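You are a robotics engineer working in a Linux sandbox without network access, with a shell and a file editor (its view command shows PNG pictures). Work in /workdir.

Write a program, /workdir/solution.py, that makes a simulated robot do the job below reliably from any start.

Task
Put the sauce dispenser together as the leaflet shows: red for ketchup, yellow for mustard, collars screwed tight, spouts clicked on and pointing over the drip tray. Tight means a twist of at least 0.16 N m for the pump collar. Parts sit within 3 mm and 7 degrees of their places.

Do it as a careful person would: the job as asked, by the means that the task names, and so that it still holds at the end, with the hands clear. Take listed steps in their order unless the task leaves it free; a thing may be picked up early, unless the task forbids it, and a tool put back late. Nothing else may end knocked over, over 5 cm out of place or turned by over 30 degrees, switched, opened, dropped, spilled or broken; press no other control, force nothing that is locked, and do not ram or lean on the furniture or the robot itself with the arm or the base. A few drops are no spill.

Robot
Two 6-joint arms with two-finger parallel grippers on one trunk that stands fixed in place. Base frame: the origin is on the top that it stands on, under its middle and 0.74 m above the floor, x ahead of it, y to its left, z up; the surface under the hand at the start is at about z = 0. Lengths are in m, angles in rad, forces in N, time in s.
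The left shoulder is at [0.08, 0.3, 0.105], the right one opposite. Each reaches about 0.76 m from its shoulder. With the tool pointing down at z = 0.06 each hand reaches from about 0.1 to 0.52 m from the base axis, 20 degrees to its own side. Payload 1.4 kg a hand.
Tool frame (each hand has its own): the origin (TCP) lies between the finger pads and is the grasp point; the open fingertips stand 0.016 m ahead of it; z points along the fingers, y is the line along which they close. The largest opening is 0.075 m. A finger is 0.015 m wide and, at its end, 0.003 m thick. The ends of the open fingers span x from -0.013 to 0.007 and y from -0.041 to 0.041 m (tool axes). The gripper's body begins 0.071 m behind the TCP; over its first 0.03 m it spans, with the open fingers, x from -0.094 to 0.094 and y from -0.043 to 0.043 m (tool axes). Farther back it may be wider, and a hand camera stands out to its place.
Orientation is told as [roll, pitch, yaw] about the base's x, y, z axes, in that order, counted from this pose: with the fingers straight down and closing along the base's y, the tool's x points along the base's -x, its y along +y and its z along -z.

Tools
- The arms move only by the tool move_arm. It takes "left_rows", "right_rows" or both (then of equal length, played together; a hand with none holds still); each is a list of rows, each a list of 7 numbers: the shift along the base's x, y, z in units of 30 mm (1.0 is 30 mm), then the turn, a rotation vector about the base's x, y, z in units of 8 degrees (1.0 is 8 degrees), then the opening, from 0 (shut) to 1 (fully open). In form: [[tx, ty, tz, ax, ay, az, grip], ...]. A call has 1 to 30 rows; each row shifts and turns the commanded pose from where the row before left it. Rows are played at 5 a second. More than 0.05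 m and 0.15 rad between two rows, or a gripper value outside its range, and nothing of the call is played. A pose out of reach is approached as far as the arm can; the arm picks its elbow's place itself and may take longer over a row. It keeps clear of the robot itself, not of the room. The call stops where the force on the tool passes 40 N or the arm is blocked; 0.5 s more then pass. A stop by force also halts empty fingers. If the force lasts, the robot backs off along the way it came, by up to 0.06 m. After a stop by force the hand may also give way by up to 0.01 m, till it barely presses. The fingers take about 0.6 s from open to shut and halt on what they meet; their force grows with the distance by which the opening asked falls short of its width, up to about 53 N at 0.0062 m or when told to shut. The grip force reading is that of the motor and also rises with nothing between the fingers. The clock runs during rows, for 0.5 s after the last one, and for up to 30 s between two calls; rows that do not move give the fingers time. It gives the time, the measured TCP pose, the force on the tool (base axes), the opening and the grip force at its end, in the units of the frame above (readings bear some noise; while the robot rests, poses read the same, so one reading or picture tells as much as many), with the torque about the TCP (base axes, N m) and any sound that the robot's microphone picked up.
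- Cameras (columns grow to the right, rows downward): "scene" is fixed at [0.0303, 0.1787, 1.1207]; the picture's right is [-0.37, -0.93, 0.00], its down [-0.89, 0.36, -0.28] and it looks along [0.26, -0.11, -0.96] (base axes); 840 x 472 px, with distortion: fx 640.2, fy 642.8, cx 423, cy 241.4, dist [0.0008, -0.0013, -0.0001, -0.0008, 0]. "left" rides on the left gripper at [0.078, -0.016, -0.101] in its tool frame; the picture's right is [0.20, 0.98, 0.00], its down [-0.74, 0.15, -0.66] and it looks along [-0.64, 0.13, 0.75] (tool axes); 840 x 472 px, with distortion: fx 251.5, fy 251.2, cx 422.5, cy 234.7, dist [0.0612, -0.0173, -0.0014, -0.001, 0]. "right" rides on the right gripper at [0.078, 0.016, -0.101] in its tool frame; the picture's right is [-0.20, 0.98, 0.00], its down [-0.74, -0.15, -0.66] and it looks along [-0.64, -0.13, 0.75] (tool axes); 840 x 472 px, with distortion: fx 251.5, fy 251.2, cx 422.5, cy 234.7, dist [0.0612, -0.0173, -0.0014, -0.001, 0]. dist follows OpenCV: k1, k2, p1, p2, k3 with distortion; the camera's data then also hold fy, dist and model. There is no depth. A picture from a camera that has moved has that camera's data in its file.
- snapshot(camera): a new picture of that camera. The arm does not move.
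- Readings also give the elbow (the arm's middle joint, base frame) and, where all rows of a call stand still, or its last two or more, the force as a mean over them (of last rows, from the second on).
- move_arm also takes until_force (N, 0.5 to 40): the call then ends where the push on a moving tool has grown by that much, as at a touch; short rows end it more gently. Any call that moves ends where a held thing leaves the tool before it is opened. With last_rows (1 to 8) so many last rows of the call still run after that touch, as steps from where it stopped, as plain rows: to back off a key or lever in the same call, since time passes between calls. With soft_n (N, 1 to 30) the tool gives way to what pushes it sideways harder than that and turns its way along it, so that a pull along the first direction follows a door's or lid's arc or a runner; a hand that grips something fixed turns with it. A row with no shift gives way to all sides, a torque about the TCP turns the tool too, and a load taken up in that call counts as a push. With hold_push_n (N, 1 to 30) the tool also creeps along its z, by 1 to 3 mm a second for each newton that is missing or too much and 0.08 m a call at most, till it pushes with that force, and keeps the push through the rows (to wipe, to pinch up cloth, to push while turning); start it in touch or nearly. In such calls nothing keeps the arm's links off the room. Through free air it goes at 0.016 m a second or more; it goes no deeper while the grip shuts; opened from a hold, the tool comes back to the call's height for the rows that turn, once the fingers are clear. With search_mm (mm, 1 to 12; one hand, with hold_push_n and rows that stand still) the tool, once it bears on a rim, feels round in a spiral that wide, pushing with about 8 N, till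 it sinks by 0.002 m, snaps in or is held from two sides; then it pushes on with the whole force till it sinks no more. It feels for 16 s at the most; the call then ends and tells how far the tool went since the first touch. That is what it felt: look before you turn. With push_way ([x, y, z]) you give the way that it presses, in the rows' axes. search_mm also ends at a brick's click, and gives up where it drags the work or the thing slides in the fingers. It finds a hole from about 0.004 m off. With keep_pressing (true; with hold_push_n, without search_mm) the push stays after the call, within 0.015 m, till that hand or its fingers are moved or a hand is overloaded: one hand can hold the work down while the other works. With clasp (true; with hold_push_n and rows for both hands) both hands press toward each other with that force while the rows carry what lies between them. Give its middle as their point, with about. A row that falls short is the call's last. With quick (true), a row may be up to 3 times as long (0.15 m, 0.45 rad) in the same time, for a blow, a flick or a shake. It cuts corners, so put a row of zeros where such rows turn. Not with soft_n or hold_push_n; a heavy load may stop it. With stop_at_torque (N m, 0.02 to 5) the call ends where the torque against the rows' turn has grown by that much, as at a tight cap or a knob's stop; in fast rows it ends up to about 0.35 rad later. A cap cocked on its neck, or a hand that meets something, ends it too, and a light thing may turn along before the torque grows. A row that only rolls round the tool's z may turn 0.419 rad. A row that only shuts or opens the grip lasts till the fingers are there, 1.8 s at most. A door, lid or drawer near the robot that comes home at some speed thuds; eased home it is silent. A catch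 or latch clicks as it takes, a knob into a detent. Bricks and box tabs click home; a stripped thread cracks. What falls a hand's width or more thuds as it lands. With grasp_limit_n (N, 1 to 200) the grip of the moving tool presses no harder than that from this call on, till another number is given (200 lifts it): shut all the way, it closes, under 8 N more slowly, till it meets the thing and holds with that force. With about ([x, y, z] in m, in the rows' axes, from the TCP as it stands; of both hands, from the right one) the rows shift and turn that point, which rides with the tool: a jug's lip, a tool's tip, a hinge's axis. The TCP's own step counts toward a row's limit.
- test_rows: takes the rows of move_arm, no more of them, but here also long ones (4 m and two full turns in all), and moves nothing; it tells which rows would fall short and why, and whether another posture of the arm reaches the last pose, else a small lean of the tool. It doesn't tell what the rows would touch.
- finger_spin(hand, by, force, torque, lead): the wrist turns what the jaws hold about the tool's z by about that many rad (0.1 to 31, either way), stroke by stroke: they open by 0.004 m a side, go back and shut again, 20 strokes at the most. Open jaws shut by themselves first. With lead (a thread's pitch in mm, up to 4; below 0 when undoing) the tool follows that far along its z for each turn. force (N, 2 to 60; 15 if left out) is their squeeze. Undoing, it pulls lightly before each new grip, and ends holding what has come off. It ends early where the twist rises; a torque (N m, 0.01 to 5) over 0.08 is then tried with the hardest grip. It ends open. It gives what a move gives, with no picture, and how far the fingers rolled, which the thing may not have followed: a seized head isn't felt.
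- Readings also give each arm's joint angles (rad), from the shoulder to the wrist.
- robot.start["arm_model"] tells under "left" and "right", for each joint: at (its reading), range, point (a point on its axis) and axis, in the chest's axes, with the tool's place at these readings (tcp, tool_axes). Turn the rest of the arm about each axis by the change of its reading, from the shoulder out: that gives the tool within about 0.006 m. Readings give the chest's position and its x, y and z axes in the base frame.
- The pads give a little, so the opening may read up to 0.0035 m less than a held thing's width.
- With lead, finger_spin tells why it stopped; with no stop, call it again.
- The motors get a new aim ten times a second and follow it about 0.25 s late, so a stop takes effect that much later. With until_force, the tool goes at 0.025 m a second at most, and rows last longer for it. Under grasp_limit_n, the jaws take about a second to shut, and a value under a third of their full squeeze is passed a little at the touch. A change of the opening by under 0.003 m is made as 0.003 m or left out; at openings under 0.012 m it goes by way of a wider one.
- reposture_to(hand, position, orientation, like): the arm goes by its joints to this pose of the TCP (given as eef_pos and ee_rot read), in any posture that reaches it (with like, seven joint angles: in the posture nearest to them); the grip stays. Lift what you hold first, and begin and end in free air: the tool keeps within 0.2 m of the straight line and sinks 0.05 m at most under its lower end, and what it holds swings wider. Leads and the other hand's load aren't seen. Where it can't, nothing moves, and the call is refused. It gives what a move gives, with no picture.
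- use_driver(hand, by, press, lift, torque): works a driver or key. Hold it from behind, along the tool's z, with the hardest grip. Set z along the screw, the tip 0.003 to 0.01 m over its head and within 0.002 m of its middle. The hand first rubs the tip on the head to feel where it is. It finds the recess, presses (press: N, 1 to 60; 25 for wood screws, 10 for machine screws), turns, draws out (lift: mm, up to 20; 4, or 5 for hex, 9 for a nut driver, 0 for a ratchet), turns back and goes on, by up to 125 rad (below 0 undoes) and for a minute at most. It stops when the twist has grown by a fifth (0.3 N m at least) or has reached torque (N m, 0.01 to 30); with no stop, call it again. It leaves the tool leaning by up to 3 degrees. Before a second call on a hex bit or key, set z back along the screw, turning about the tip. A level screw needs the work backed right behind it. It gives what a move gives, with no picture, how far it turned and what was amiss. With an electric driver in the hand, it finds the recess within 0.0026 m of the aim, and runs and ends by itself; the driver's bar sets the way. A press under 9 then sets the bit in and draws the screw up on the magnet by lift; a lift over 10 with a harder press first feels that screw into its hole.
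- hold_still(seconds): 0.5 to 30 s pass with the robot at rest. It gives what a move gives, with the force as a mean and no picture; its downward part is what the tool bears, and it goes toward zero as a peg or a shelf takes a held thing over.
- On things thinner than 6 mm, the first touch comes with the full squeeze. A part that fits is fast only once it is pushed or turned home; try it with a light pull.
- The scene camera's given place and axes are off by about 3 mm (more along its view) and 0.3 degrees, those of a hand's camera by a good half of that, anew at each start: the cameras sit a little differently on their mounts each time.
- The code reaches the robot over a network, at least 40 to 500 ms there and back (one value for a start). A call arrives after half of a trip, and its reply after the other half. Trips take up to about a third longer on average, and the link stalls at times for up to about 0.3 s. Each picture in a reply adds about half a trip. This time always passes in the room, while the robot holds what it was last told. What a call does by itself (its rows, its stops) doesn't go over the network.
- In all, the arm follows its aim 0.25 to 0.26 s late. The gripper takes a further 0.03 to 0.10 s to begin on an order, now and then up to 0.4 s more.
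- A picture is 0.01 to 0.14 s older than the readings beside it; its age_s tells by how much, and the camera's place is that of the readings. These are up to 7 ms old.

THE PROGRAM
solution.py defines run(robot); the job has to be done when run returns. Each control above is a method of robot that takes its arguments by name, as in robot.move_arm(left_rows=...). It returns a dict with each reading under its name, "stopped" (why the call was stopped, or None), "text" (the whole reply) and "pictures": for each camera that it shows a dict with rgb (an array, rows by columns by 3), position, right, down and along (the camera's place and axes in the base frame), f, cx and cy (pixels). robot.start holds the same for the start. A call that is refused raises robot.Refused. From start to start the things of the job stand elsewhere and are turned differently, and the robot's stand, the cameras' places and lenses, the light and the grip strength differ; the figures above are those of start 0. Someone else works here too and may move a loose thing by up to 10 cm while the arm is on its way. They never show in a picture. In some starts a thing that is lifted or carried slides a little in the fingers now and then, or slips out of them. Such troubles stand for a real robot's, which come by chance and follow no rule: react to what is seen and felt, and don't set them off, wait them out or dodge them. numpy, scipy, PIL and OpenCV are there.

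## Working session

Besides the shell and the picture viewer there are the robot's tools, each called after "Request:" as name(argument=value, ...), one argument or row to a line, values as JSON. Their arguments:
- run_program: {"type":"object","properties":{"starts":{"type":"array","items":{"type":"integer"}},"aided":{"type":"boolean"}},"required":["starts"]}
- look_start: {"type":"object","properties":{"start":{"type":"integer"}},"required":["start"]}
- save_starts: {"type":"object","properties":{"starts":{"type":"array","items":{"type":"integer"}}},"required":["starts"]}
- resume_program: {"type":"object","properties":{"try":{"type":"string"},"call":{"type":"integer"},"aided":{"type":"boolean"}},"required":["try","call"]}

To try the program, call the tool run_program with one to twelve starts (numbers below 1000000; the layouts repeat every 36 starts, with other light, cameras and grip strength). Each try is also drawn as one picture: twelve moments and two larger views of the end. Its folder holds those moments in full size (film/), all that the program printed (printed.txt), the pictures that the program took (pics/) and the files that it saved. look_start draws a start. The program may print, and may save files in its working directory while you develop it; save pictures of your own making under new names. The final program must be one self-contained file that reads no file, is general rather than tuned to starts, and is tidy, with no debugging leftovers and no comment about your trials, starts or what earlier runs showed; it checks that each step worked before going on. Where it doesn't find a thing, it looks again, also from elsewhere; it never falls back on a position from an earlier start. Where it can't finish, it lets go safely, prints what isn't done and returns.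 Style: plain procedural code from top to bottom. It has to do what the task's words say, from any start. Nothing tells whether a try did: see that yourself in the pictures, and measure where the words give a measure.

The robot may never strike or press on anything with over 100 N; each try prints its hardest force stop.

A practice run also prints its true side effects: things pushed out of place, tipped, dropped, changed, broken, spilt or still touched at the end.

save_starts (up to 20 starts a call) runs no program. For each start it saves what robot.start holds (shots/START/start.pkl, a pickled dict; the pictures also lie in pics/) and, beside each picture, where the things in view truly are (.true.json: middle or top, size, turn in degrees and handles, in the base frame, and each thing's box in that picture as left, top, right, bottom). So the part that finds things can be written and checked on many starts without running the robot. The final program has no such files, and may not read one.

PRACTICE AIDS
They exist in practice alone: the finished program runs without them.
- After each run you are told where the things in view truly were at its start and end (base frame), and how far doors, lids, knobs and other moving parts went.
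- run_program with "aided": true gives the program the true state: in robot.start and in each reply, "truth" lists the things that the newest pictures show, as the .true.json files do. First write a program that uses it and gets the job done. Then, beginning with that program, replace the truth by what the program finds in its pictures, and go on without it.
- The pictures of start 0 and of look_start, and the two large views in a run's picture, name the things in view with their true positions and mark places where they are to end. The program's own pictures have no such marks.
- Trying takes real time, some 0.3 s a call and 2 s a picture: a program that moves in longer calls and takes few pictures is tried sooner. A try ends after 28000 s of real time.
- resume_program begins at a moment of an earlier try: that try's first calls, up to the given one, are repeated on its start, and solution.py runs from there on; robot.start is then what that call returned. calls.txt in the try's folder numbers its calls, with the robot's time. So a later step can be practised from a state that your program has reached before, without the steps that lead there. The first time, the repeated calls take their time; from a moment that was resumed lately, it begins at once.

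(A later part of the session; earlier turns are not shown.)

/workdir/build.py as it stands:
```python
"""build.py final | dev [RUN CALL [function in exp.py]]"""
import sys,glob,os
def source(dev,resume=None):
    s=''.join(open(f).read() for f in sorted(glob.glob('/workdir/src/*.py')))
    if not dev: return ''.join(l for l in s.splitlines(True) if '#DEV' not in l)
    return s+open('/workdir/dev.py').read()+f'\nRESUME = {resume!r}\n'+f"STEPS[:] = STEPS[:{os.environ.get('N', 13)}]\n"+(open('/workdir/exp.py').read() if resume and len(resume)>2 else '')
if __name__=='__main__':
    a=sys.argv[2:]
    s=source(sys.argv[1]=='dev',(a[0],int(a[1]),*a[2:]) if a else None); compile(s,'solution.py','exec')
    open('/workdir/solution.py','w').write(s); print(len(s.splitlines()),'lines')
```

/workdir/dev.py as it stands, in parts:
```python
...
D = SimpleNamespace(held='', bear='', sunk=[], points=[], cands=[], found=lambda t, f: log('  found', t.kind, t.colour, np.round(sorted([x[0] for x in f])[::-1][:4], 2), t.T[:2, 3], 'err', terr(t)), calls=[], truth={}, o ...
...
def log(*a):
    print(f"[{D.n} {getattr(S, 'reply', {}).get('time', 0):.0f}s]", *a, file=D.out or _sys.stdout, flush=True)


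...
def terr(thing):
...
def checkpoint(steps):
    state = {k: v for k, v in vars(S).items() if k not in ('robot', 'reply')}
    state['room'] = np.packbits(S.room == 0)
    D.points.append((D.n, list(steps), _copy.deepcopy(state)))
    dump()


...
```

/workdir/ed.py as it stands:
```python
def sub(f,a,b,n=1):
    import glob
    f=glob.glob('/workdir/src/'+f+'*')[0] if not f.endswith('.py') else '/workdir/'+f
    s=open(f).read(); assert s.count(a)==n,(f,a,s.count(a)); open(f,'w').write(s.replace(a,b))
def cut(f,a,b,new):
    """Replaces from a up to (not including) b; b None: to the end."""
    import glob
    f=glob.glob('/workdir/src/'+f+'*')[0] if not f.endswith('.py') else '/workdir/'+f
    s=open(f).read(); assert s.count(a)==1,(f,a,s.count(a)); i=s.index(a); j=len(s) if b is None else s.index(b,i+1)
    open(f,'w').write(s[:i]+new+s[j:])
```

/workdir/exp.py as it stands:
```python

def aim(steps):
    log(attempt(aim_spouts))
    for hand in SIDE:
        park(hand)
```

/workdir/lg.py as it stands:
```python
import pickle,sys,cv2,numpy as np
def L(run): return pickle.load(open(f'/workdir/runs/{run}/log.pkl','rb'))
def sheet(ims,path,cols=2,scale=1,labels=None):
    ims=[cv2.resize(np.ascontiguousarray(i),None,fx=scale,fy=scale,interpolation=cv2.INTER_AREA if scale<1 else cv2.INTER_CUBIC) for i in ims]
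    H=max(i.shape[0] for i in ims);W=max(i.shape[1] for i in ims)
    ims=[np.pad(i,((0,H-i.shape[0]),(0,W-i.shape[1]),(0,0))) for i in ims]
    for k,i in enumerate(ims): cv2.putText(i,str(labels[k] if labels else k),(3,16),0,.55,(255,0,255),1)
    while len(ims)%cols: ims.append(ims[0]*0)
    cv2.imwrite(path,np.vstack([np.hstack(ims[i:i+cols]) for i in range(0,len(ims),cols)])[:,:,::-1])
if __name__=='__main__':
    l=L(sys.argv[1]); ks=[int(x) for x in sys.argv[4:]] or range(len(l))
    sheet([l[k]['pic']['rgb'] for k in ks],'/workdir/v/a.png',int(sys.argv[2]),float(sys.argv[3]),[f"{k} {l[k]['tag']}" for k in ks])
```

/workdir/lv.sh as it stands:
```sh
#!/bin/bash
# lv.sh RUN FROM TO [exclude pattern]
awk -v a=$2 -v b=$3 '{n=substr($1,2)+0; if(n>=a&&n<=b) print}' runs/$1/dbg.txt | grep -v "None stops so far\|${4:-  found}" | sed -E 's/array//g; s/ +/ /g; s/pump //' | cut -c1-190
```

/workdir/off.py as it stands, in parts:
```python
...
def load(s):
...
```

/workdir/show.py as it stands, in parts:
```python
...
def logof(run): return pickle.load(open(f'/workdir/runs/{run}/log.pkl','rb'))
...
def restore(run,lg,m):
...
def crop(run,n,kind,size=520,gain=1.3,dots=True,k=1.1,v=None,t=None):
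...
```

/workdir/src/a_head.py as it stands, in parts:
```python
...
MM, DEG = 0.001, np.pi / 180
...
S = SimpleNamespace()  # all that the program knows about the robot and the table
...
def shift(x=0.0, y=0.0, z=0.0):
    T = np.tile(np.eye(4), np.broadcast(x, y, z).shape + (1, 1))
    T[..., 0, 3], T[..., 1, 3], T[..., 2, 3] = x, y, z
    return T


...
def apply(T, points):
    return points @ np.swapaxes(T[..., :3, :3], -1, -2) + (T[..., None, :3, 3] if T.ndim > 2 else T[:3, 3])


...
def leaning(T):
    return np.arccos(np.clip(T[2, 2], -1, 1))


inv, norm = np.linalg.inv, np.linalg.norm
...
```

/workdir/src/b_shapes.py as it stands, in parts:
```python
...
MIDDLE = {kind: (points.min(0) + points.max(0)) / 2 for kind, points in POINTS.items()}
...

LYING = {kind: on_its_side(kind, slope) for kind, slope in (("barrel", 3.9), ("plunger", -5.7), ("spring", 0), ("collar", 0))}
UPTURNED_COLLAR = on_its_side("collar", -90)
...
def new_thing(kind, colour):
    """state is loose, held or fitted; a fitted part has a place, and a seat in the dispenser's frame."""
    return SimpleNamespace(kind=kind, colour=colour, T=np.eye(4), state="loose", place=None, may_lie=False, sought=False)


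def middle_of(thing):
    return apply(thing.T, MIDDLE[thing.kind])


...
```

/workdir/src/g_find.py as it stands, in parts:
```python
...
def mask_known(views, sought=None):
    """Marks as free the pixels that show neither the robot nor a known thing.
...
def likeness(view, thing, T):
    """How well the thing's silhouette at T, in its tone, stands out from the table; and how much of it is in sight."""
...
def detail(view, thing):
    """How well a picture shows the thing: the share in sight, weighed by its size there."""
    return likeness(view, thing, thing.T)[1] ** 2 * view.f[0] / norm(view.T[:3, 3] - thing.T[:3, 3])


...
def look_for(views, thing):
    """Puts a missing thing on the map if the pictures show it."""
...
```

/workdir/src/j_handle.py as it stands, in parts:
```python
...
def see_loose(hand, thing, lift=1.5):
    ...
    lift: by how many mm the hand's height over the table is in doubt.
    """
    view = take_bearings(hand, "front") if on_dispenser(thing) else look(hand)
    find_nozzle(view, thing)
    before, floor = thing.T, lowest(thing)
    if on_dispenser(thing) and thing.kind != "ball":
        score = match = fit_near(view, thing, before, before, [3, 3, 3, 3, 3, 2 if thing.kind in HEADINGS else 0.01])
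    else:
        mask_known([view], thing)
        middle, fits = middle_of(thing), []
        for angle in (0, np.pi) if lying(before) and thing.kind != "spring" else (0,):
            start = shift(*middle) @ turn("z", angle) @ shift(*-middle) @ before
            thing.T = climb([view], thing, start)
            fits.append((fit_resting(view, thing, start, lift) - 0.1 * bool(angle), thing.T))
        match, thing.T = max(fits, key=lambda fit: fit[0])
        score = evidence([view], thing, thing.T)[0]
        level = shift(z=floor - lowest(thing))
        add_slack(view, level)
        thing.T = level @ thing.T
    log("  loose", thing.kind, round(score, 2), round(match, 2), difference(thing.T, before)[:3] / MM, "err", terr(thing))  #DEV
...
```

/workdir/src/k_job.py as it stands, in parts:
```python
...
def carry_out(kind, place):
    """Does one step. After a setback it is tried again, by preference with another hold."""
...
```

```bash
cd /workdir && ./lv.sh 029_start50 540 640 | head -40; python3 - <<'E'
import pickle
for r in ('029_start50','029_start20','029_start53'):
    lg=pickle.load(open(f'/workdir/runs/{r}/log.pkl','rb'))
    print(r,[(p[0],p[1][:1]) for p in lg['points']])
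E
./lv.sh 031_start12 60 235 | cut -c1-150 | grep -v "miss\|refit" | head -50
```

```text
[543 906s] twist 0.043 0.12 0.1
[545 913s] stroke 13.7 [0.09, 0.21, 0.16] [-4.8, 1.6, -1.1]
[550 922s] collar 0.64 0.8 bear 0.78 ('collar', [0.39, 0.09, 0.112], 104.0, 0, [0.092, 0.132])
[550 922s] rod [1.302 0.197] 0
[554 929s] twist 0.035 0.21 0.1
[555 930s] twist 0.028 0.24 0.1
[556 931s] twist 0.023 0.25 0.1
[557 932s] twist 0.024 0.31 0.1
[558 934s] twist 0.022 0.29 0.1
[560 935s] NOTE move_arm stopped in row 17 (left hand): the held thing left the tool; the commanded pose is now the measured one stopped in row 17 (left hand): the held thing left the tool; 
[560 939s] stroke 8.6 [0.0, -0.17, 0.09] [-0.6, -1.5, 0.4]
[569 956s] twist 0.007 0.65 0.1
[574 964s] collar 0.61 0.7 bear 0.78 ('collar', [0.39, 0.09, 0.112], 84.0, 0, [0.092, 0.132])
[574 964s] rod [ 0.804 -0.174] 0
[574 964s] DONE collar red
[575 964s] PICK collar right 1.25 tilt 27 27 at [ 0.398 -0.305] to [ 0.391 -0.031 0.102] 
[580 976s] loose collar 0.56 0.71 [-0.849 -0.824 0. ] err [-1.4 -1.7 0. ]
[584 982s] loose collar 0.54 0.67 [-0.043 0.113 0. ] err [-1.5 -1.6 0. ]
[587 986s] miss [-0.681 0.351 1.384]
[590 989s] lifted 48.1 held 0.53 0.77 [ 0.076 -0.806 0.147 -0.1 0.761 0.005] err [-1.8 -1.4 -0.7]
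[591 989s] NOTE move_arm stopped in row 5 (right hand): the held thing left the tool; the commanded pose is now the measured one stopped in row 5 (right hand): the held thing left the tool; 
[591 992s] SETBACK the collar slipped out of the fingers
[635 1070s] SETBACK no hand can reach the collar
[636 1070s] SETBACK no hand can reach the collar
[637 1070s] SETBACK no hand can reach the collar
[638 1070s] SETBACK no hand can reach the collar
[639 1070s] SETBACK no hand can reach the collar
[640 1070s] SETBACK no hand can reach the collar
029_start50 [(70, [('tray', 'front')]), (153, [('barrel', 'red')]), (199, [('barrel', 'yellow')]), (235, [('ball', 'red')]), (262, [('ball', 'yellow')]), (288, [('spring', 'red')]), (319, [('spring', 'yellow')]), (356, [('plunger', 'red')]), (388, [('plunger', 'yellow')]), (424, [('collar', 'red')]), (574, [('collar', 'yellow')])]
029_start20 [(70, [('tray', 'front')]), (123, [('barrel', 'red')]), (155, [('barrel', 'yellow')]), (200, [('ball', 'red')])]
029_start53 [(70, [('tray', 'front')]), (940, [('barrel', 'red')]), (977, [('barrel', 'yellow')]), (1015, [('ball', 'red')]), (1053, [('ball', 'yellow')]), (1086, [('spring', 'red')]), (1170, [('spring', 'yellow')])]
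[70 131s] calibration [0.82 0.83 0.84 0.77 0.73 0.79 0. 0.82 0.81 0.75 0.77 0.7 0.78 0.75 0.78 0.78 0.84 0.74 0.81]
[70 131s] {'left': (([-0.09, -0.29, -0.33, 0.17, 0.02, -4.08]), ([-1. , -2.6, -0.4, -0.4, 1.5, -1.2])), 'right': (([ 0.46, 0.26, -0.31, 1.45, -1.24, -
[71 131s] PICK tray left 5.14 tilt 12 12 at [0.605 0.249] to [0.334 0.176 0.005] 
[75 154s] loose tray 0.49 0.74 [0.479 2.917 0. ] err [-1.2 3.4 1.3 0.2]
[79 159s] loose tray 0.32 0.0 [39.604 32.135 -0. ] err [38.4 35.5 1.3 1.4]
[79 159s] SETBACK the tray is no longer where it was
[100 186s] PICK tray left 6.51 tilt 33 33 at [0.605 0.251] to [0.32 0.44 0. ] 
[104 195s] loose tray -0.18 0.86 [-0.106 -0.505 -0. ] err [-1.9 1.3 1.2 0.7]
[107 198s] loose tray -0.14 0.4 [ 0.836 1.006 -0. ] err [-1.1 2.3 1.2 -1.2]
[107 198s] SETBACK the tray is no longer where it was
[128 225s] PICK tray left 5.62 tilt 12 12 at [0.604 0.251] to [0.334 0.176 0.005] 
[132 231s] loose tray 0.45 0.49 [ 1.509 -0.773 0. ] err [-1.7 1.6 1.2 1.7]
[138 238s] loose tray 0.43 0.96 [ 0.454 -0.527 0. ] err [-1.2 1.1 1.2 0.2]
[147 245s] lifted 2.1 held 0.26 0.63 [ 0.65 0.633 -1.012 1.391 0.156 0.341] err [0.2 1.7 0.2 0.4]
[148 245s] NOTE move_arm stopped in row 9 (left hand): the held thing left the tool; the commanded pose is now the measured one stopped in row 9 (left
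[148 249s] SETBACK the tray slipped out of the fingers
[170 277s] PICK tray left 7.45 tilt 39 39 at [0.58 0.227] to [0.32 0.44 0. ] 
[174 286s] loose tray 0.56 0.91 [-1.418 -1.693 0. ] err [-2.8 -0.4 1.3 -0.1]
[179 291s] loose tray 0.58 0.82 [-0.729 0.13 0. ] err [-3.6 -0.3 1.3 0.2]
[184 296s] lifted 1.8 held 0.63 0.94 [-0.586 0.182 0.911 0.832 0.976 -0.137] err [-6. 1.5 1.1 -0.3]
[194 311s] set down [32.6, 28.5, 28.4, 28.2] [0.319 0.442 0.003]
[197 314s] PICK tray left 1.86 tilt 9 9 at [0.319 0.441] to [0.334 0.176 0.005] 
[200 320s] loose tray 0.6 0.89 [ 2.218 -1.017 0. ] err [-2.9 0.2 1.3 0. ]
[204 324s] loose tray 0.59 0.8 [ 0.484 -0.711 0. ] err [-2.5 -0.5 1.3 -0.2]
[208 328s] lifted 2.1 held 0.28 0.90 [-0.518 0.631 0.017 -0.051 1.459 0.021] err [-2.2 0. 0.5 -0.2]
[211 336s] slid? 0.6 0.89 [ 0.498 1.006 0.09 1.384 -0.512 -0.217]
[217 341s] slid? 0.71 0.82 [ 0.085 0.156 -0.664 0.367 0.154 0.431]
[221 344s] lined 2 5 0.9 bear 0.79 [-0.359 0.037 -0.25 0.009 0.038 0.079] held 0.79 0.82 [-0.014 -0.061 -0.152 0.228 -0.067 0.12 ] rel (([ 0.4, 1.1, -
[231 352s] touch [48.1, 43.3, 39.9, 37.6, 33.9, 33.1, 32.9, 32.7] [-3.8 0.8 2.3] (([-0.3, -0.5, 0.2]), 10) ('drip tray', [0.335, 0.179, 0.022], -136.0
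[232 354s] slid [-9. -4. 0.8] (5, np.int64(12)) [-4.8 0.4 2.7] [11.3 3.9 -0.5] [-0.2, 0.1, 1.3]
[233 356s] slid [-4. -4. 0.8] (5, np.int64(12)) [-3.5 0.1 2.6] [11.9 4.5 -0.7] [1.5, 1.3, 0.8]
[234 357s] slid [ 1. -4. 0.8] (5, np.int64(12)) [-0.2 -1.7 2.6] [12.2 4.9 -0.8] [1.7, 0.9, 2.0]
[235 359s] slid [ 6. -4. 0.8] (5, np.int64(12)) [ 2. -2.7 2.7] [12.4 5.8 -0.8] [-1.9, 2.2, 2.0]
```

```bash
cd /workdir && sed -n 1,60p show.py | cut -c1-200; python3 show.py 031_start12 75 79 104 107
```

```text
"""show.py RUN [-s scale] [-c cols] [-z x0,y0,x1,y1] [-r] idx...   (no idx: list)"""
import sys,pickle,glob,argparse
import build
from lg import sheet
exec(compile(build.source(True),'sol','exec'))
def logof(run): return pickle.load(open(f'/workdir/runs/{run}/log.pkl','rb'))
import functools,os
@functools.lru_cache(None)
def files_of(run):
    fs=sorted((f for f in glob.glob(f'/workdir/runs/{run}/pics/*.png') if int(os.path.basename(f).split('_')[0])>0),key=lambda f:int(os.path.basename(f).split('_')[0]))
    ns=[p['rgb'] for c in logof(run)['calls'][1:] if isinstance(c[2],dict) for p in (c[2].get('pictures') or {}).values()]
    return dict(zip(ns[::-1],fs[::-1]))
def rgb_of(run,n,cam): return cv2.imread(files_of(run)[n] if n else f'/workdir/runs/{run}/pics/000_{cam}.png')[:,:,::-1].copy()
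class RS:
    def __init__(s,start): s.start=start
def restore(run,lg,m):
    begin(RS(lg.get('first') or lg['calls'][0][2]))
    S.missing=[]; D.truth=m['truth']
    S.things,S.q,S.opening,S.calibration=m['things'],dict(m['q']),m['opening'],m['calibration']
    vars(S).update(m.get('extra',{}))
    S.dispenser=next((t for t in S.things if t.kind=='dispenser'),None)
    rgb=rgb_of(run,m['n'],m['camera'])
    v=SimpleNamespace(camera=m['camera'],T=m['T'],f=m['f'],centre=m['centre'],dist=m['dist'],rgb=rgb,tones=None,n=m['n'],image=cv2.GaussianBlur(rgb.astype(np.float32),(0,0),.6))
    v.q=S.q.get(m['camera']); v.robot=np.unpackbits(m['robot']).reshape(rgb.shape[:2])>0 if 'robot' in m else robot_mask(v)
    return v
def overlay(v,sc=1,robot=True,dots=True,gain=1.0):
    im=cv2.resize(np.clip(v.rgb*gain,0,255).astype(np.uint8),None,fx=sc,fy=sc,interpolation=cv2.INTER_CUBIC)
    if robot:
        cs,_=cv2.findContours(cv2.resize(v.robot.astype(np.uint8),None,fx=sc,fy=sc,interpolation=0),cv2.RETR_LIST,cv2.CHAIN_APPROX_NONE); cv2.drawContours(im,cs,-1,(255,0,255),1)
    for t in S.things if dots else []:
        e=edge_terms(v,t,t.T[:3,3],2)
        if e:
            for u in e.pixels: cv2.circle(im,tuple(np.round((u+.5)*sc-.5).astype(int)),0 if sc<2.5 else 1,(0,255,0) if t.state!='held' else (0,255,255),-1)
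    return im
def crop(run,n,kind,size=520,gain=1.3,dots=True,k=1.1,v=None,t=None):
    if v is None:
        lg=logof(run); m=[m for m in lg['views'] if m['n']==n][-1]; v=restore(run,lg,m)
    if t is None: t=min((t for t in S.things if t.kind==kind),key=lambda t:norm(middle_of(t)-apply(v.T,np.array([0,0,.13]))))
    p=middle_of(t); d=(p-v.T[:3,3])@v.T[:3,2]; u=project(v,p); sc=size/2/(RADIUS[t.kind]/d*v.f[0]*k)
    im=cv2.warpAffine(np.clip(v.rgb*float(gain),0,255).astype(np.uint8),np.array([[sc,0,size/2-sc*u[0]],[0,sc,size/2-sc*u[1]]]),(size,size),flags=cv2.INTER_CUBIC)
    for t in S.things if dots else []:
        e=edge_terms(v,t,t.T[:3,3],2)
        for w in e.pixels if e else []: cv2.circle(im,tuple(np.round((w-u)*sc+size/2).astype(int)),1,(0,255,0),-1)
    return im
if __name__=='__main__':
    ap=argparse.ArgumentParser();ap.add_argument('run');ap.add_argument('idx',nargs='*',type=int);ap.add_argument('-s',type=float,default=1);ap.add_argument('-c',type=int,default=2)
    ap.add_argument('-z');ap.add_argument('-r',action='store_true');ap.add_argument('-p',action='store_true');ap.add_argument('-g',type=float,default=1.0);a=ap.parse_args()
    lg=logof(a.run)
    if not a.idx: print(' '.join(f"{m['n']}:{m['tag']}" for m in lg['views'])); sys.exit()
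    ims=[];labels=[]
    for n in a.idx:
        m=[m for m in lg['views'] if m['n']==n][-1]
        im=overlay(restore(a.run,lg,m),a.s,a.r,not a.p,a.g)
        if a.z: x0,y0,x1,y1=[int(int(x)*a.s) for x in a.z.split(',')]; im=im[y0:y1,x0:x1]
        ims.append(im);labels.append(f"{n} {m['tag']}")
    sheet(ims,'/workdir/v/a.png',a.c,1,labels)
```

View /workdir/v/a.png

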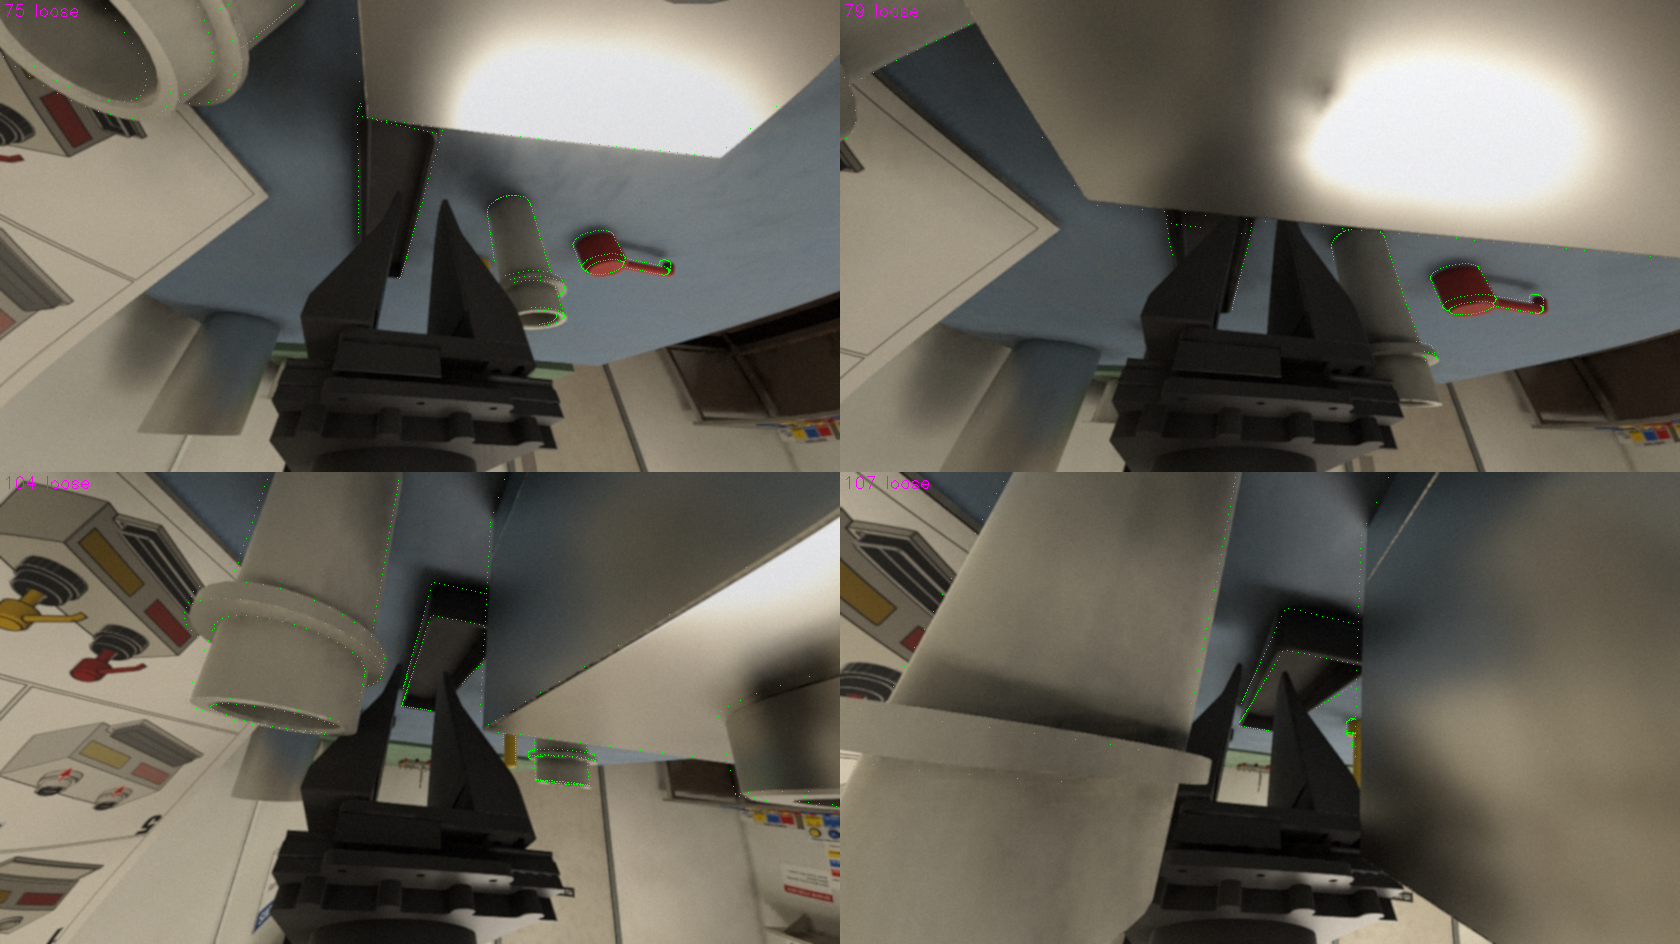

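```bash
cd /workdir && cat > t.py <<'E'
from show import *
import re,collections
out=collections.defaultdict(list)
for run in sorted(os.listdir('runs')):
    if not run.startswith(('029','031')): continue
    lg=logof(run)
    txt={int(m[1]):(m[2],float(m[3]),float(m[4])) for m in re.finditer(r'\[(\d+) \d+s\]   loose (\w+) (\S+) (\S+)',open(f'runs/{run}/dbg.txt').read())}
    for m in lg['views']:
        if m['tag']=='loose' and m['n'] in txt:
            kind,sc,ma=txt[m['n']]
            v=restore(run,lg,m)
            t=min((t for t in S.things if t.kind==kind),key=lambda t:norm(middle_of(t)-apply(v.T,np.array([0,0,.13]))))
            mask_known([v],t)
            sh=likeness(v,t,t.T)[1]
            out[kind].append(sh)
            if sh<0.3 or sc+ma<0.7: print(run,m['n'],kind,sc,ma,round(sh,2))
for k,v in out.items(): print(k,len(v),np.percentile(v,[0,5,25,50]).round(2))
E
python3 t.py
```

```text
029_start20 303 ball 0.26 0.41 1.0
029_start49 422 collar 0.0 0.06 1.0
029_start53 196 tray 0.67 0.67 0.02
029_start53 200 tray 0.63 0.63 0.01
029_start53 400 tray 0.66 0.66 0.01
029_start53 403 tray 0.57 0.57 0.0
029_start53 632 tray 0.6 0.6 0.02
029_start53 636 tray 0.5 0.5 0.01
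029_start53 860 tray 0.06 0.22 0.86
029_start53 1174 spring -0.13 0.23 1.0
031_start12 79 tray 0.32 0.0 0.16
031_start12 104 tray -0.18 0.86 0.72
031_start12 107 tray -0.14 0.4 0.69
tray 66 [0.   0.02 0.73 0.83]
barrel 38 [0.62 0.67 0.94 1.  ]
ball 36 [0.73 0.95 1.   1.  ]
spring 31 [0.79 0.92 1.   1.  ]
plunger 28 [0.75 0.85 1.   1.  ]
collar 29 [0.31 0.84 1.   1.  ]
spout 28 [0.96 0.97 1.   1.  ]
```

```bash
cd /workdir && cat > e.py <<'E'
from ed import *
sub('j','''        mask_known([view], thing)
        middle, fits''','''        mask_known([view], thing)
        if likeness(view, thing, before)[1] < 0.25:  # too little of it is in sight to tell
            return 0.0
        middle, fits''')
E
python3 e.py && python3 build.py dev 029_start50 591 && grep -n "^59[0-9]\|^60[0-2]" runs/029_start50/calls.txt | cut -c1-120
```

```text
2620 lines
590:590 989.3 s snapshot
591:591 992.0 s move_arm
592:592 993.5 s move_arm
593:593 994.5 s reposture_to
594:594 996.5 s move_arm
595:595 996.8 s snapshot
596:596 997.9 s reposture_to
597:597 1000.9 s move_arm
598:598 1003.5 s move_arm
599:599 1003.7 s snapshot
600:600 1004.9 s reposture_to
601:601 1008.3 s move_arm
602:602 1009.2 s reposture_to
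```

Request:
resume_program(
  try="029_start50",
  call=591,
  aided=true,
)

```text
start 50: the program ran to its end; ended at 2259 s after 576 calls; force stops 0; side effects: none; picture: runs/032_start50/film.png
truly, at the start (base frame, m): sauce dispenser middle [0.359, 0.03, 0.052], turned -90.0 degrees; drip tray middle [0.54, 0.182, 0.011], turned -84.0 degrees; pump barrel middle [0.489, 0.003, 0.049], turned 81.0 degrees; valve ball middle [0.571, -0.119, 0.01], turned 106.0 degrees; pump spring middle [0.47, 0.196, 0.02], turned -125.0 degrees; pump plunger middle [0.233, -0.052, 0.04], turned -12.0 degrees; pump barrel middle [0.333, -0.186, 0.049], turned -49.0 degrees; valve ball middle [0.367, -0.121, 0.01], turned -34.0 degrees; pump spring middle [0.635, -0.26, 0.02], turned -66.0 degrees; pump plunger middle [0.408, 0.351, 0.04], turned -32.0 degrees; pump collar middle [0.35, 0.252, 0.02], turned 117.0 degrees; pump spout middle [0.597, 0.473, 0.015], turned 124.0 degrees; pump collar middle [0.399, -0.304, 0.02], turned -170.0 degrees; pump spout middle [0.195, 0.052, 0.015], turned 158.0 degrees; ball rest middle [0.48, -0.26, 0.007], turned -90.0 degrees; leaflet middle [0.714, 0.054, 0.133], turned -91.0 degrees
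truly, at the end (base frame, m): sauce dispenser middle [0.358, 0.03, 0.052], turned -90.0 degrees; drip tray middle [0.306, 0.032, 0.015], turned -90.0 degrees; pump barrel middle [0.389, -0.029, 0.078], turned 95.0 degrees; pump plunger middle [0.39, 0.09, 0.135], turned 16.0 degrees; pump plunger middle [0.389, -0.03, 0.135], turned -86.0 degrees; pump collar middle [0.39, 0.09, 0.112], turned 84.0 degrees; pump spout middle [0.597, 0.473, 0.015], turned 124.0 degrees; pump collar middle [0.318, -0.277, 0.028], turned 22.0 degrees; pump spout middle [0.195, 0.052, 0.015], turned 158.0 degrees
Setback: the collar is no longer where it was
Setback: the collar is no longer where it was
Setback: the collar is no longer where it was
Setback: the collar is no longer where it was
Setback: the collar is no longer where it was
Setback: the collar is no longer where it was
Setback: the collar is no longer where it was
Setback: the collar is no longer where it was
left [('collar', 'yellow'), ('spout', 'red'), ('spout', 'yellow')]
```

```bash
cd /workdir && ./lv.sh 032_start50 590 720 zzz | head -60; python3 show.py 032_start50 | cut -c1-600
```

```text
[592 992s] PICK collar right 1.25 tilt 27 27 at [ 0.398 -0.305] to [ 0.391 -0.031 0.102] 
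[596 998s] loose collar -0.0 0.07 [-0.313 0.898 0. ] err [-56.9 79. -0. ]
[596 998s] SETBACK the collar is no longer where it was
[618 1031s] found collar None [1.44] [ 0.453 -0.386] err [-2.5 -3.3 -0. ]
[618 1031s] PICK collar right 4.39 tilt 48 42 at [ 0.453 -0.386] to [ 0.27 -0.263 0.029] lying
[622 1059s] loose collar 0.5 0.75 [-0.416 0.481 0. ] err [-2.9 -2.8 0. ]
[626 1064s] loose collar 0.36 0.72 [-0.859 0.128 0. ] err [-3.8 -2.7 0. ]
[631 1070s] miss [0.461 0.197 0.278]
[634 1074s] lifted 55.9 held 0.49 0.65 [-0.594 -0.347 0.728 -0.016 0.522 -0.005] err [-3.9 -1.7 0.7]
[647 1097s] set down [38.2, 36.4, 34.9, 34.2, 34.0, 33.8] [ 0.268 -0.265 0.029]
[650 1101s] PICK collar right 1.73 tilt 31 60 at [ 0.268 -0.265] to [ 0.391 -0.031 0.102] lying
[654 1112s] loose collar 0.07 0.15 [ 6.729 -7.748 0. ] err [-35.3 -14. 0.9]
[654 1112s] SETBACK the collar is no longer where it was
596:loose 602:scene 607:scene 612:again 615:again 618:again 622:loose 626:loose 634:held 654:loose 660:scene 665:scene 670:again 673:again 676:again 681:around 686:around 691:around 696:around 701:around 706:around 711:around 716:around 721:around 726:around 731:around 736:around 740:loose 746:scene 751:scene 754:again 757:again 760:again 765:around 770:around 775:around 780:around 785:around 790:around 795:around 800:around 805:around 810:around 815:around 820:around 825:loose 831:scene 836:scene 839:again 842:again 845:again 850:around 855:around 860:around 865:around 870:around 875:around 8
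```

```bash
cd /workdir && python3 - <<'E'
from show import *
run='032_start50'; lg=logof(run)
ims=[]
for n in (626,634,654,670,673,676):
    m=[m for m in lg['views'] if m['n']==n][-1]; v=restore(run,lg,m)
    tr=[t for t in m['truth'] if t['name']=='pump collar' and t['centre'][2]<0.1]
    print(n,[(t['centre'],t['yaw'],t['tilt'],t['foot_top_z'],t.get('size')) for t in tr])
    if not tr: continue
    t=new_thing('collar',None); t.T=shift(*np.array(tr[0]['centre'])-MIDDLE['collar'])
    ims.append(crop(run,n,'collar',400,1.8,True,1.5,v,t))
sheet(ims,'v/a.png',3,1,['']*len(ims))
E
./lv.sh 032_start50 720 830 zzz | head
```

```text
626 [([0.455, -0.383, 0.02], -156.0, 180, [0.0, 0.04], [0.058, 0.058, 0.04])]
634 [([0.453, -0.385, 0.053], -155.0, 180, [0.033, 0.073], [0.058, 0.058, 0.04])]
654 [([0.318, -0.277, 0.028], 22.0, 103, [-0.016, 0.072], [0.058, 0.058, 0.04])]
670 [([0.318, -0.277, 0.028], 22.0, 103, [-0.016, 0.072], [0.058, 0.058, 0.04])]
673 [([0.318, -0.277, 0.028], 22.0, 103, [-0.016, 0.072], [0.058, 0.058, 0.04])]
676 [([0.318, -0.277, 0.028], 22.0, 103, [-0.016, 0.072], [0.058, 0.058, 0.04])]
[736 1289s] found collar None [1.15 1.07 1.01] [ 0.317 -0.275] err [-1.2 2.4 -8. ]
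[736 1289s] PICK collar right 4.62 tilt 42 48 at [ 0.317 -0.275] to [ 0.25 -0.177 0.029] lying
[740 1324s] loose collar 0.36 0.25 [-1.434 0.381 0. ] err [-2.6 2.8 -8. ]
[740 1324s] SETBACK the collar is no longer where it was
[820 1484s] found collar None [0.8 0.76] [ 0.312 -0.263] err [-1.2 -5.2 0.9]
[820 1484s] PICK collar right 1.84 tilt 39 51 at [ 0.312 -0.263] to [ 0.391 -0.031 0.102] lying
[825 1498s] loose collar 0.57 0.28 [-2.928 4.373 0. ] err [-3.6 -0.7 0.9]
[825 1498s] SETBACK the collar is no longer where it was
```

View /workdir/v/a.png

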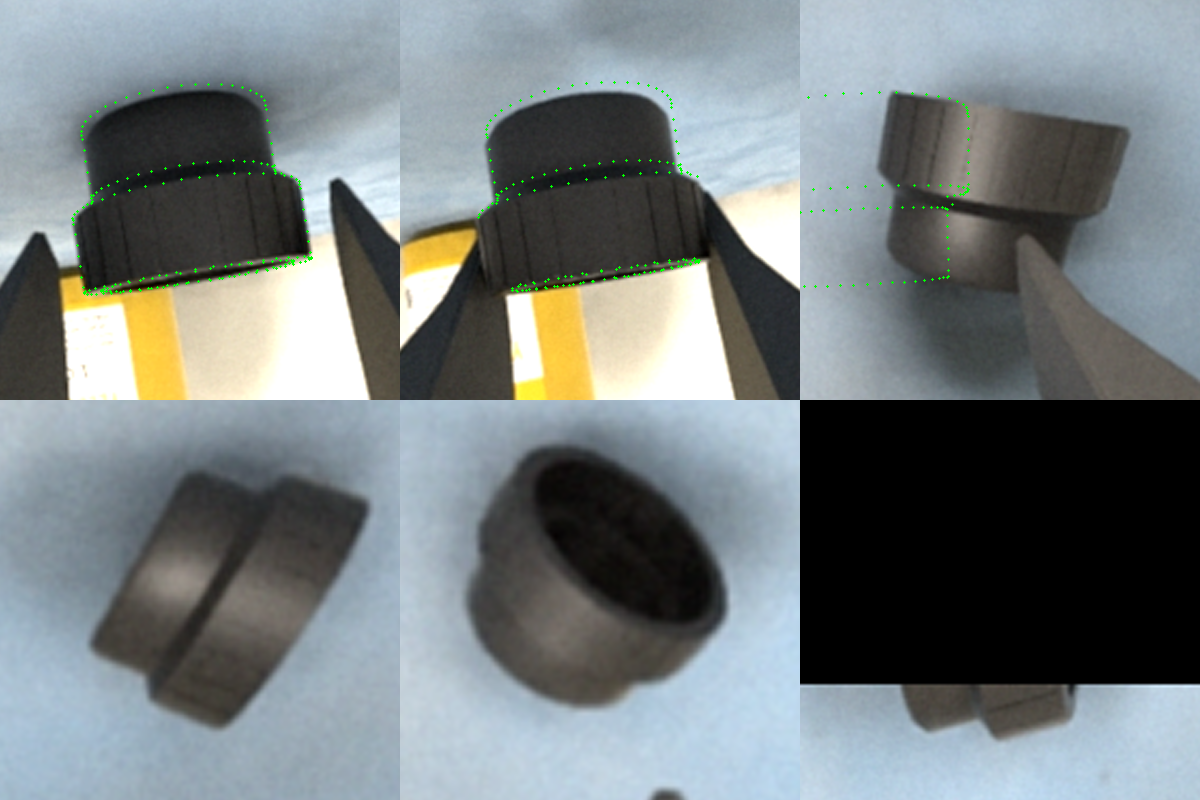

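```bash
cd /workdir && cat > e.py <<'E'
from ed import *
sub('b','("collar", 0))}','("collar", -13))}')
E
python3 e.py && cat > t.py <<'E'
from show import *
run='032_start50'; lg=logof(run)
def views_of(ns):
    vs=[]
    for n in ns:
        m=[m for m in lg['views'] if m['n']==n][-1]; vs.append(restore(run,lg,m))
    return vs
ims=[]
for ns in ((660,665),(660,665,670,673,676),(670,),(673,),(654,),(740,),(825,)):
    vs=views_of(ns)
    S.things=[t for t in S.things if not (t.kind=='collar' and t.state=='loose')]
    S.ghosts=[]
    t=new_thing('collar',None); t.may_lie=True; S.missing=[t]
    D.cands=[]
    look_for(vs,t)
    print(ns,[(round(c[2],2),round(c[3],2),round(leaning(c[4])/DEG)) for c in D.cands], terr(t))
    if not S.missing: ims.append(crop(run,0,'collar',300,1.8,True,1.5,max(vs,key=lambda v:detail(v,t)),t))
sheet(ims,'v/a.png',4,1,['']*len(ims))
print(middle_of(t), LYING['collar']@np.r_[MIDDLE['collar'],1])
E
python3 t.py
```

```text
[0 0s]   found collar None [1.51 1.15 1.04 0.93] [ 0.313 -0.258] err [-1.4  0.  -0.1]
(660, 665) [(np.float64(0.65), np.float64(0.36), 0), (np.float64(0.73), np.float64(0.79), 103), (np.float64(0.61), np.float64(0.43), 103), (np.float64(0.71), np.float64(0.44), 180), (np.float64(0.49), np.float64(0.43), 103), (np.float64(0.5), np.float64(0.25), 103), (np.float64(0.17), np.float64(0.52), 103), (np.float64(0.18), np.float64(0.28), 103), (np.float64(0.13), np.float64(0.38), 103), (np.float64(0.17), np.float64(0.35), 103)] [-1.4  0.  -0.1]
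[0 0s]   found collar None [1.43] [ 0.31  -0.258] err [-3.8 -0.3 -0.1]
(660, 665, 670, 673, 676) [(np.float64(0.67), np.float64(0.32), 103), (np.float64(0.66), np.float64(0.27), 180), (np.float64(0.74), np.float64(0.69), 103), (np.float64(0.59), np.float64(0.29), 0), (np.float64(0.53), np.float64(0.23), 103), (np.float64(0.17), np.float64(0.52), 103), (np.float64(0.18), np.float64(0.28), 103), (np.float64(0.13), np.float64(0.38), 103), (np.float64(0.17), np.float64(0.35), 103), (np.float64(0.16), np.float64(0.41), 0)] [-3.8 -0.3 -0.1]
[0 0s]   found collar None [1.51] [ 0.311 -0.258] err [-2.9  0.  -0.1]
(670,) [(np.float64(0.49), np.float64(0.3), 0), (np.float64(0.49), np.float64(0.26), 103), (np.float64(0.45), np.float64(0.29), 180), (np.float64(0.49), np.float64(0.24), 103), (np.float64(0.44), np.float64(0.33), 103), (np.float64(0.51), np.float64(0.3), 103), (np.float64(0.45), np.float64(0.24), 103), (np.float64(0.64), np.float64(0.87), 103)] [-2.9  0.  -0.1]
(673,) [(np.float64(0.64), np.float64(0.34), 103), (np.float64(0.67), np.float64(0.34), 180), (np.float64(0.54), np.float64(0.21), 0), (np.float64(0.64), np.float64(0.35), 103), (np.float64(0.64), np.float64(0.34), 103), (np.float64(0.36), np.float64(0.26), 103), (np.float64(0.59), np.float64(0.23), 103)] [-390.  -90.  -92.]
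[0 0s]   found collar None [1.3] [ 0.31  -0.257] err [-4.   0.5 -0.1]
(654,) [(np.float64(0.55), np.float64(0.75), 103), (np.float64(0.42), np.float64(0.28), 103), (np.float64(0.4), np.float64(0.35), 180), (np.float64(0.39), np.float64(0.3), 103), (np.float64(0.39), np.float64(0.26), 103), (np.float64(0.33), np.float64(0.35), 0)] [-4.   0.5 -0.1]
[0 0s]   found collar None [1.08] [ 0.317 -0.262] err [ 1.8 -4.2 -0.1]
(740,) [(np.float64(0.54), np.float64(0.37), 103), (np.float64(0.53), np.float64(0.24), 103), (np.float64(0.58), np.float64(0.5), 103), (np.float64(0.35), np.float64(0.22), 180), (np.float64(0.48), np.float64(0.25), 103), (np.float64(0.28), np.float64(0.15), 0)] [ 1.8 -4.2 -0.1]
[0 0s]   found collar None [1.47 1.47] [ 0.31  -0.258] err [-4.   0.3 -0.1]
(825,) [(np.float64(0.53), np.float64(0.27), 103), (np.float64(0.43), np.float64(0.24), 0), (np.float64(0.52), np.float64(0.22), 103), (np.float64(0.54), np.float64(0.22), 180), (np.float64(0.67), np.float64(0.81), 103), (np.float64(0.46), np.float64(0.29), 103), (np.float64(0.67), np.float64(0.8), 103)] [-4.   0.3 -0.1]
[ 0.314 -0.277  0.028] [0.    0.    0.028 1.   ]
```

```bash
cd /workdir && python3 build.py dev 029_start50 591
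```

```text
2620 lines
```

Request:
resume_program(
  try="029_start50",
  call=591,
  aided=true,
)

```text
start 50: the program ran to its end; ended at 1626 s after 358 calls; force stops 0; side effects: none; picture: runs/033_start50/film.png
truly, at the start (base frame, m): sauce dispenser middle [0.359, 0.03, 0.052], turned -90.0 degrees; drip tray middle [0.54, 0.182, 0.011], turned -84.0 degrees; pump barrel middle [0.489, 0.003, 0.049], turned 81.0 degrees; valve ball middle [0.571, -0.119, 0.01], turned 106.0 degrees; pump spring middle [0.47, 0.196, 0.02], turned -125.0 degrees; pump plunger middle [0.233, -0.052, 0.04], turned -12.0 degrees; pump barrel middle [0.333, -0.186, 0.049], turned -49.0 degrees; valve ball middle [0.367, -0.121, 0.01], turned -34.0 degrees; pump spring middle [0.635, -0.26, 0.02], turned -66.0 degrees; pump plunger middle [0.408, 0.351, 0.04], turned -32.0 degrees; pump collar middle [0.35, 0.252, 0.02], turned 117.0 degrees; pump spout middle [0.597, 0.473, 0.015], turned 124.0 degrees; pump collar middle [0.399, -0.304, 0.02], turned -170.0 degrees; pump spout middle [0.195, 0.052, 0.015], turned 158.0 degrees; ball rest middle [0.48, -0.26, 0.007], turned -90.0 degrees; leaflet middle [0.714, 0.054, 0.133], turned -91.0 degrees
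truly, at the end (base frame, m): sauce dispenser middle [0.358, 0.03, 0.052], turned -90.0 degrees; drip tray middle [0.306, 0.032, 0.015], turned -90.0 degrees; pump plunger middle [0.39, 0.09, 0.135], turned 16.0 degrees; pump plunger middle [0.389, -0.03, 0.135], turned -87.0 degrees; pump collar middle [0.39, 0.09, 0.112], turned 84.0 degrees; pump spout middle [0.355, 0.09, 0.178], turned -89.0 degrees; pump collar middle [0.39, -0.03, 0.112], turned 172.0 degrees; pump spout middle [0.354, -0.03, 0.178], turned -90.0 degrees
Setback: the collar is no longer where it was
left []
```

```bash
cd /workdir && ./lv.sh 033_start50 600 720 "  miss" | cut -c1-170 | head -30; ./lv.sh 029_start20 200 310 "  miss\|refit" | cut -c1-150 | head -30
```

```text
[616 1028s] found collar None [1.44 1.11 1.11] [ 0.453 -0.387] err [-2.4 -3.6 -0. ]
[616 1028s] PICK collar right 4.39 tilt 48 29 at [ 0.453 -0.387] to [ 0.29 -0.297 0.032] lying
[620 1052s] loose collar 0.49 0.68 [-0.168 1.504 0. ] err [-2.6 -2.1 -0. ]
[624 1057s] loose collar 0.37 0.73 [-0.717 0.719 0. ] err [-3.3 -1.4 0. ]
[632 1067s] lifted 56.4 held 0.57 0.68 [-0.73 -0.265 0.545 -0.168 0.744 0.003] err [-4.3 -0.9 0.2]
[642 1084s] set down [38.9, 37.0, 36.4, 36.4] [ 0.288 -0.297 0.033]
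[645 1087s] PICK collar right 1.98 tilt 40 63 at [ 0.288 -0.297] to [ 0.391 -0.031 0.102] lying
[649 1098s] loose collar 0.53 0.79 [5.886 3.524 0. ] err [-0.5 0.5 -0.1]
[653 1103s] loose collar 0.54 0.75 [0.114 0.119 0. ] err [-0.4 0.6 -0.1]
[657 1108s] lifted 47.6 held 0.05 0.75 [-0.12 1.223 -0.435 -0.908 -0.519 0.199] err [-0.7 0.8 0.4]
[660 1118s] refit dispenser [0.55 0.57 0.56 0.45]
[660 1118s] rod [-0.209 0.211] 0
[660 1118s] high bear 0.55 [ 1.337 0.531 -0.762 -0.135 0.089 -0.156] held 0.74 0.74 [ 0.046 -0.191 0.246 0.296 -0.314 -0.002] rel (([-3.1, -1.7, -0.1]), 0) aim [0. 0. 0.]
[668 1127s] lined 1 2 0.5 bear 0.68 [-1.551 0.211 0.071 -0.167 0.162 -1.04 ] held 0.73 0.74 [ 0.031 -0.22 0.159 0.196 -0.152 -0.006] rel (([-0.5, -1.4, -0.9]), 1)
[671 1130s] sunk True [174.2, 169.5] [ 0.176 0.11 -7.583] [ 0.68 0.33 -7.583]
[671 1130s] high bear 0.68 [-1.551 0.211 0.071 -0.167 0.162 -1.04 ] held 0.73 0.74 [ 0.031 -0.22 0.159 0.196 -0.152 -0.006] rel (([ 0.2, -0.6, -11.6]), 1) aim [0. 0. 0.]
[684 1143s] lined 3 7 0.6 bear 0.80 [-0.889 -0.267 0.123 -0.156 -0.17 -0.648] held 0.76 0.73 [ 0.101 -0.203 0.136 0.187 -0.204 -0.008] rel (([-0.5, -0.4, -0.2]), 2)
[688 1148s] sunk False [147.4, 147.1, 146.9] [ 0.436 1.44 -0.337] [-0.242 0.117 -0.337]
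[689 1148s] NOTE move_arm stopped in row 5 (right hand): it sank and bears again, or is held from two sides; the commanded pose is now the measured one the right tool wen
[689 1160s] searched True [-1.362 4.489 -6.117] (([ -3.2, 3.7, -11.2]), 2)
[691 1163s] lowered [0.647 0.996 1.021] [0.3, 0.0, -1.5]
[694 1166s] seated 0.76 [-0.039 0.292 0.202 0.18 -0.181 -0. ] bear 0.82 [-1.122 0.769 -0.403 -0.212 0.12 -0.142] ('collar', [0.39, -0.03, 0.121], 172.0, 0, [0.101, 0.141]
[694 1166s] SCREW right 21 [-290. -170.] 1.85
[697 1172s] collar 0.67 9.4 bear 0.81 ('collar', [0.39, -0.03, 0.121], 172.0, 0, [0.101, 0.141])
[697 1172s] rod [0.258 0.319] 0
[702 1180s] collar 0.68 8.8 bear 0.81 ('collar', [0.39, -0.03, 0.121], 172.0, 0, [0.101, 0.141])
[702 1180s] rod [-0.097 -0.686] 0
[709 1195s] stroke 13.9 [0.02, -0.09, 0.09] [-4.0, -5.0, 0.3]
[717 1215s] stroke 12.1 [-0.03, 0.09, 0.12] [-3.3, -3.5, -0.1]
[200 331s] seated 0.82 [-0.134 0.388 0.097 -0.176 -0.004 0. ] bear 0.81 [-3.702 1.714 -0.656 0.196 0.126 0.029] ('barrel', [0.406, 0.105, 0.078], -57.
[200 331s] DONE barrel yellow
[201 331s] PICK ball left 2.2 tilt 36 21 at [ 0.484 -0.112] to [0.405 0.224 0.129] 
[206 345s] loose ball 0.57 0.66 [0.565 0.131 0. ] err [-1. 0. -0.5]
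[210 350s] loose ball 0.59 0.53 [-0.084 -0.031 0. ] err [-1.1 -0. -0.5]
[218 360s] SETBACK the fingers missed the ball
[299 515s] PICK ball right 2.33 tilt 21 51 at [ 0.542 -0.257] to [0.405 0.224 0.129] 
[303 526s] loose ball 0.26 0.41 [-5.3 -0.11 0. ] err [-6.3 -0.1 -0.5]
```

```bash
cd /workdir && cat > exp.py <<'E'


def few(steps, n=2):
    for _ in range(n):
        if carry_out(*steps[0]):
            steps.pop(0)
            checkpoint(steps)
    print('left', len(steps))


def one(steps):
    few(steps, 1)
E
python3 build.py dev 029_start20 200 few
```

```text
2632 lines
```

Request:
resume_program(
  try="029_start20",
  call=200,
  aided=true,
)

```text
start 20: the program ran to its end; ended at 758 s after 238 calls; force stops 0; side effects: none; picture: runs/034_start20/film.png
truly, at the start (base frame, m): sauce dispenser middle [0.375, 0.164, 0.052], turned -89.0 degrees; drip tray middle [0.206, 0.326, 0.011], turned -63.0 degrees; pump barrel middle [0.277, 0.545, 0.049], turned -167.0 degrees; valve ball middle [0.486, -0.112, 0.024], turned 86.0 degrees; pump spring middle [0.303, 0.349, 0.02], turned -92.0 degrees; pump plunger middle [0.552, -0.067, 0.04], turned 111.0 degrees; pump barrel middle [0.47, -0.244, 0.049], turned -100.0 degrees; valve ball middle [0.543, -0.257, 0.01], turned 0.0 degrees; pump spring middle [0.577, 0.104, 0.02], turned 88.0 degrees; pump plunger middle [0.506, 0.255, 0.04], turned 19.0 degrees; pump collar middle [0.53, 0.176, 0.02], turned -54.0 degrees; pump spout middle [0.206, 0.136, 0.015], turned -63.0 degrees; pump collar middle [0.284, -0.176, 0.02], turned 177.0 degrees; pump spout middle [0.217, -0.032, 0.015], turned -4.0 degrees; ball rest middle [0.453, -0.081, 0.007], turned -69.0 degrees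; leaflet middle [0.721, 0.143, 0.133], turned -89.0 degrees
truly, at the end (base frame, m): sauce dispenser middle [0.375, 0.164, 0.052], turned -89.0 degrees; drip tray middle [0.322, 0.165, 0.015], turned 91.0 degrees; pump barrel middle [0.405, 0.224, 0.078], turned 135.0 degrees; pump spring middle [0.303, 0.349, 0.02], turned -92.0 degrees; pump plunger middle [0.552, -0.067, 0.04], turned 111.0 degrees; pump barrel middle [0.406, 0.105, 0.078], turned -57.0 degrees; pump spring middle [0.577, 0.104, 0.02], turned 88.0 degrees; pump plunger middle [0.506, 0.255, 0.04], turned 19.0 degrees; pump collar middle [0.53, 0.176, 0.02], turned -54.0 degrees; pump spout middle [0.206, 0.136, 0.015], turned -63.0 degrees; pump collar middle [0.284, -0.176, 0.02], turned 177.0 degrees; pump spout middle [0.217, -0.032, 0.015], turned -4.0 degrees; ball rest middle [0.447, -0.072, 0.007], turned -70.0 degrees; leaflet middle [0.721, 0.143, 0.133], turned -89.0 degrees
Setback: the fingers missed the ball
left 8
```

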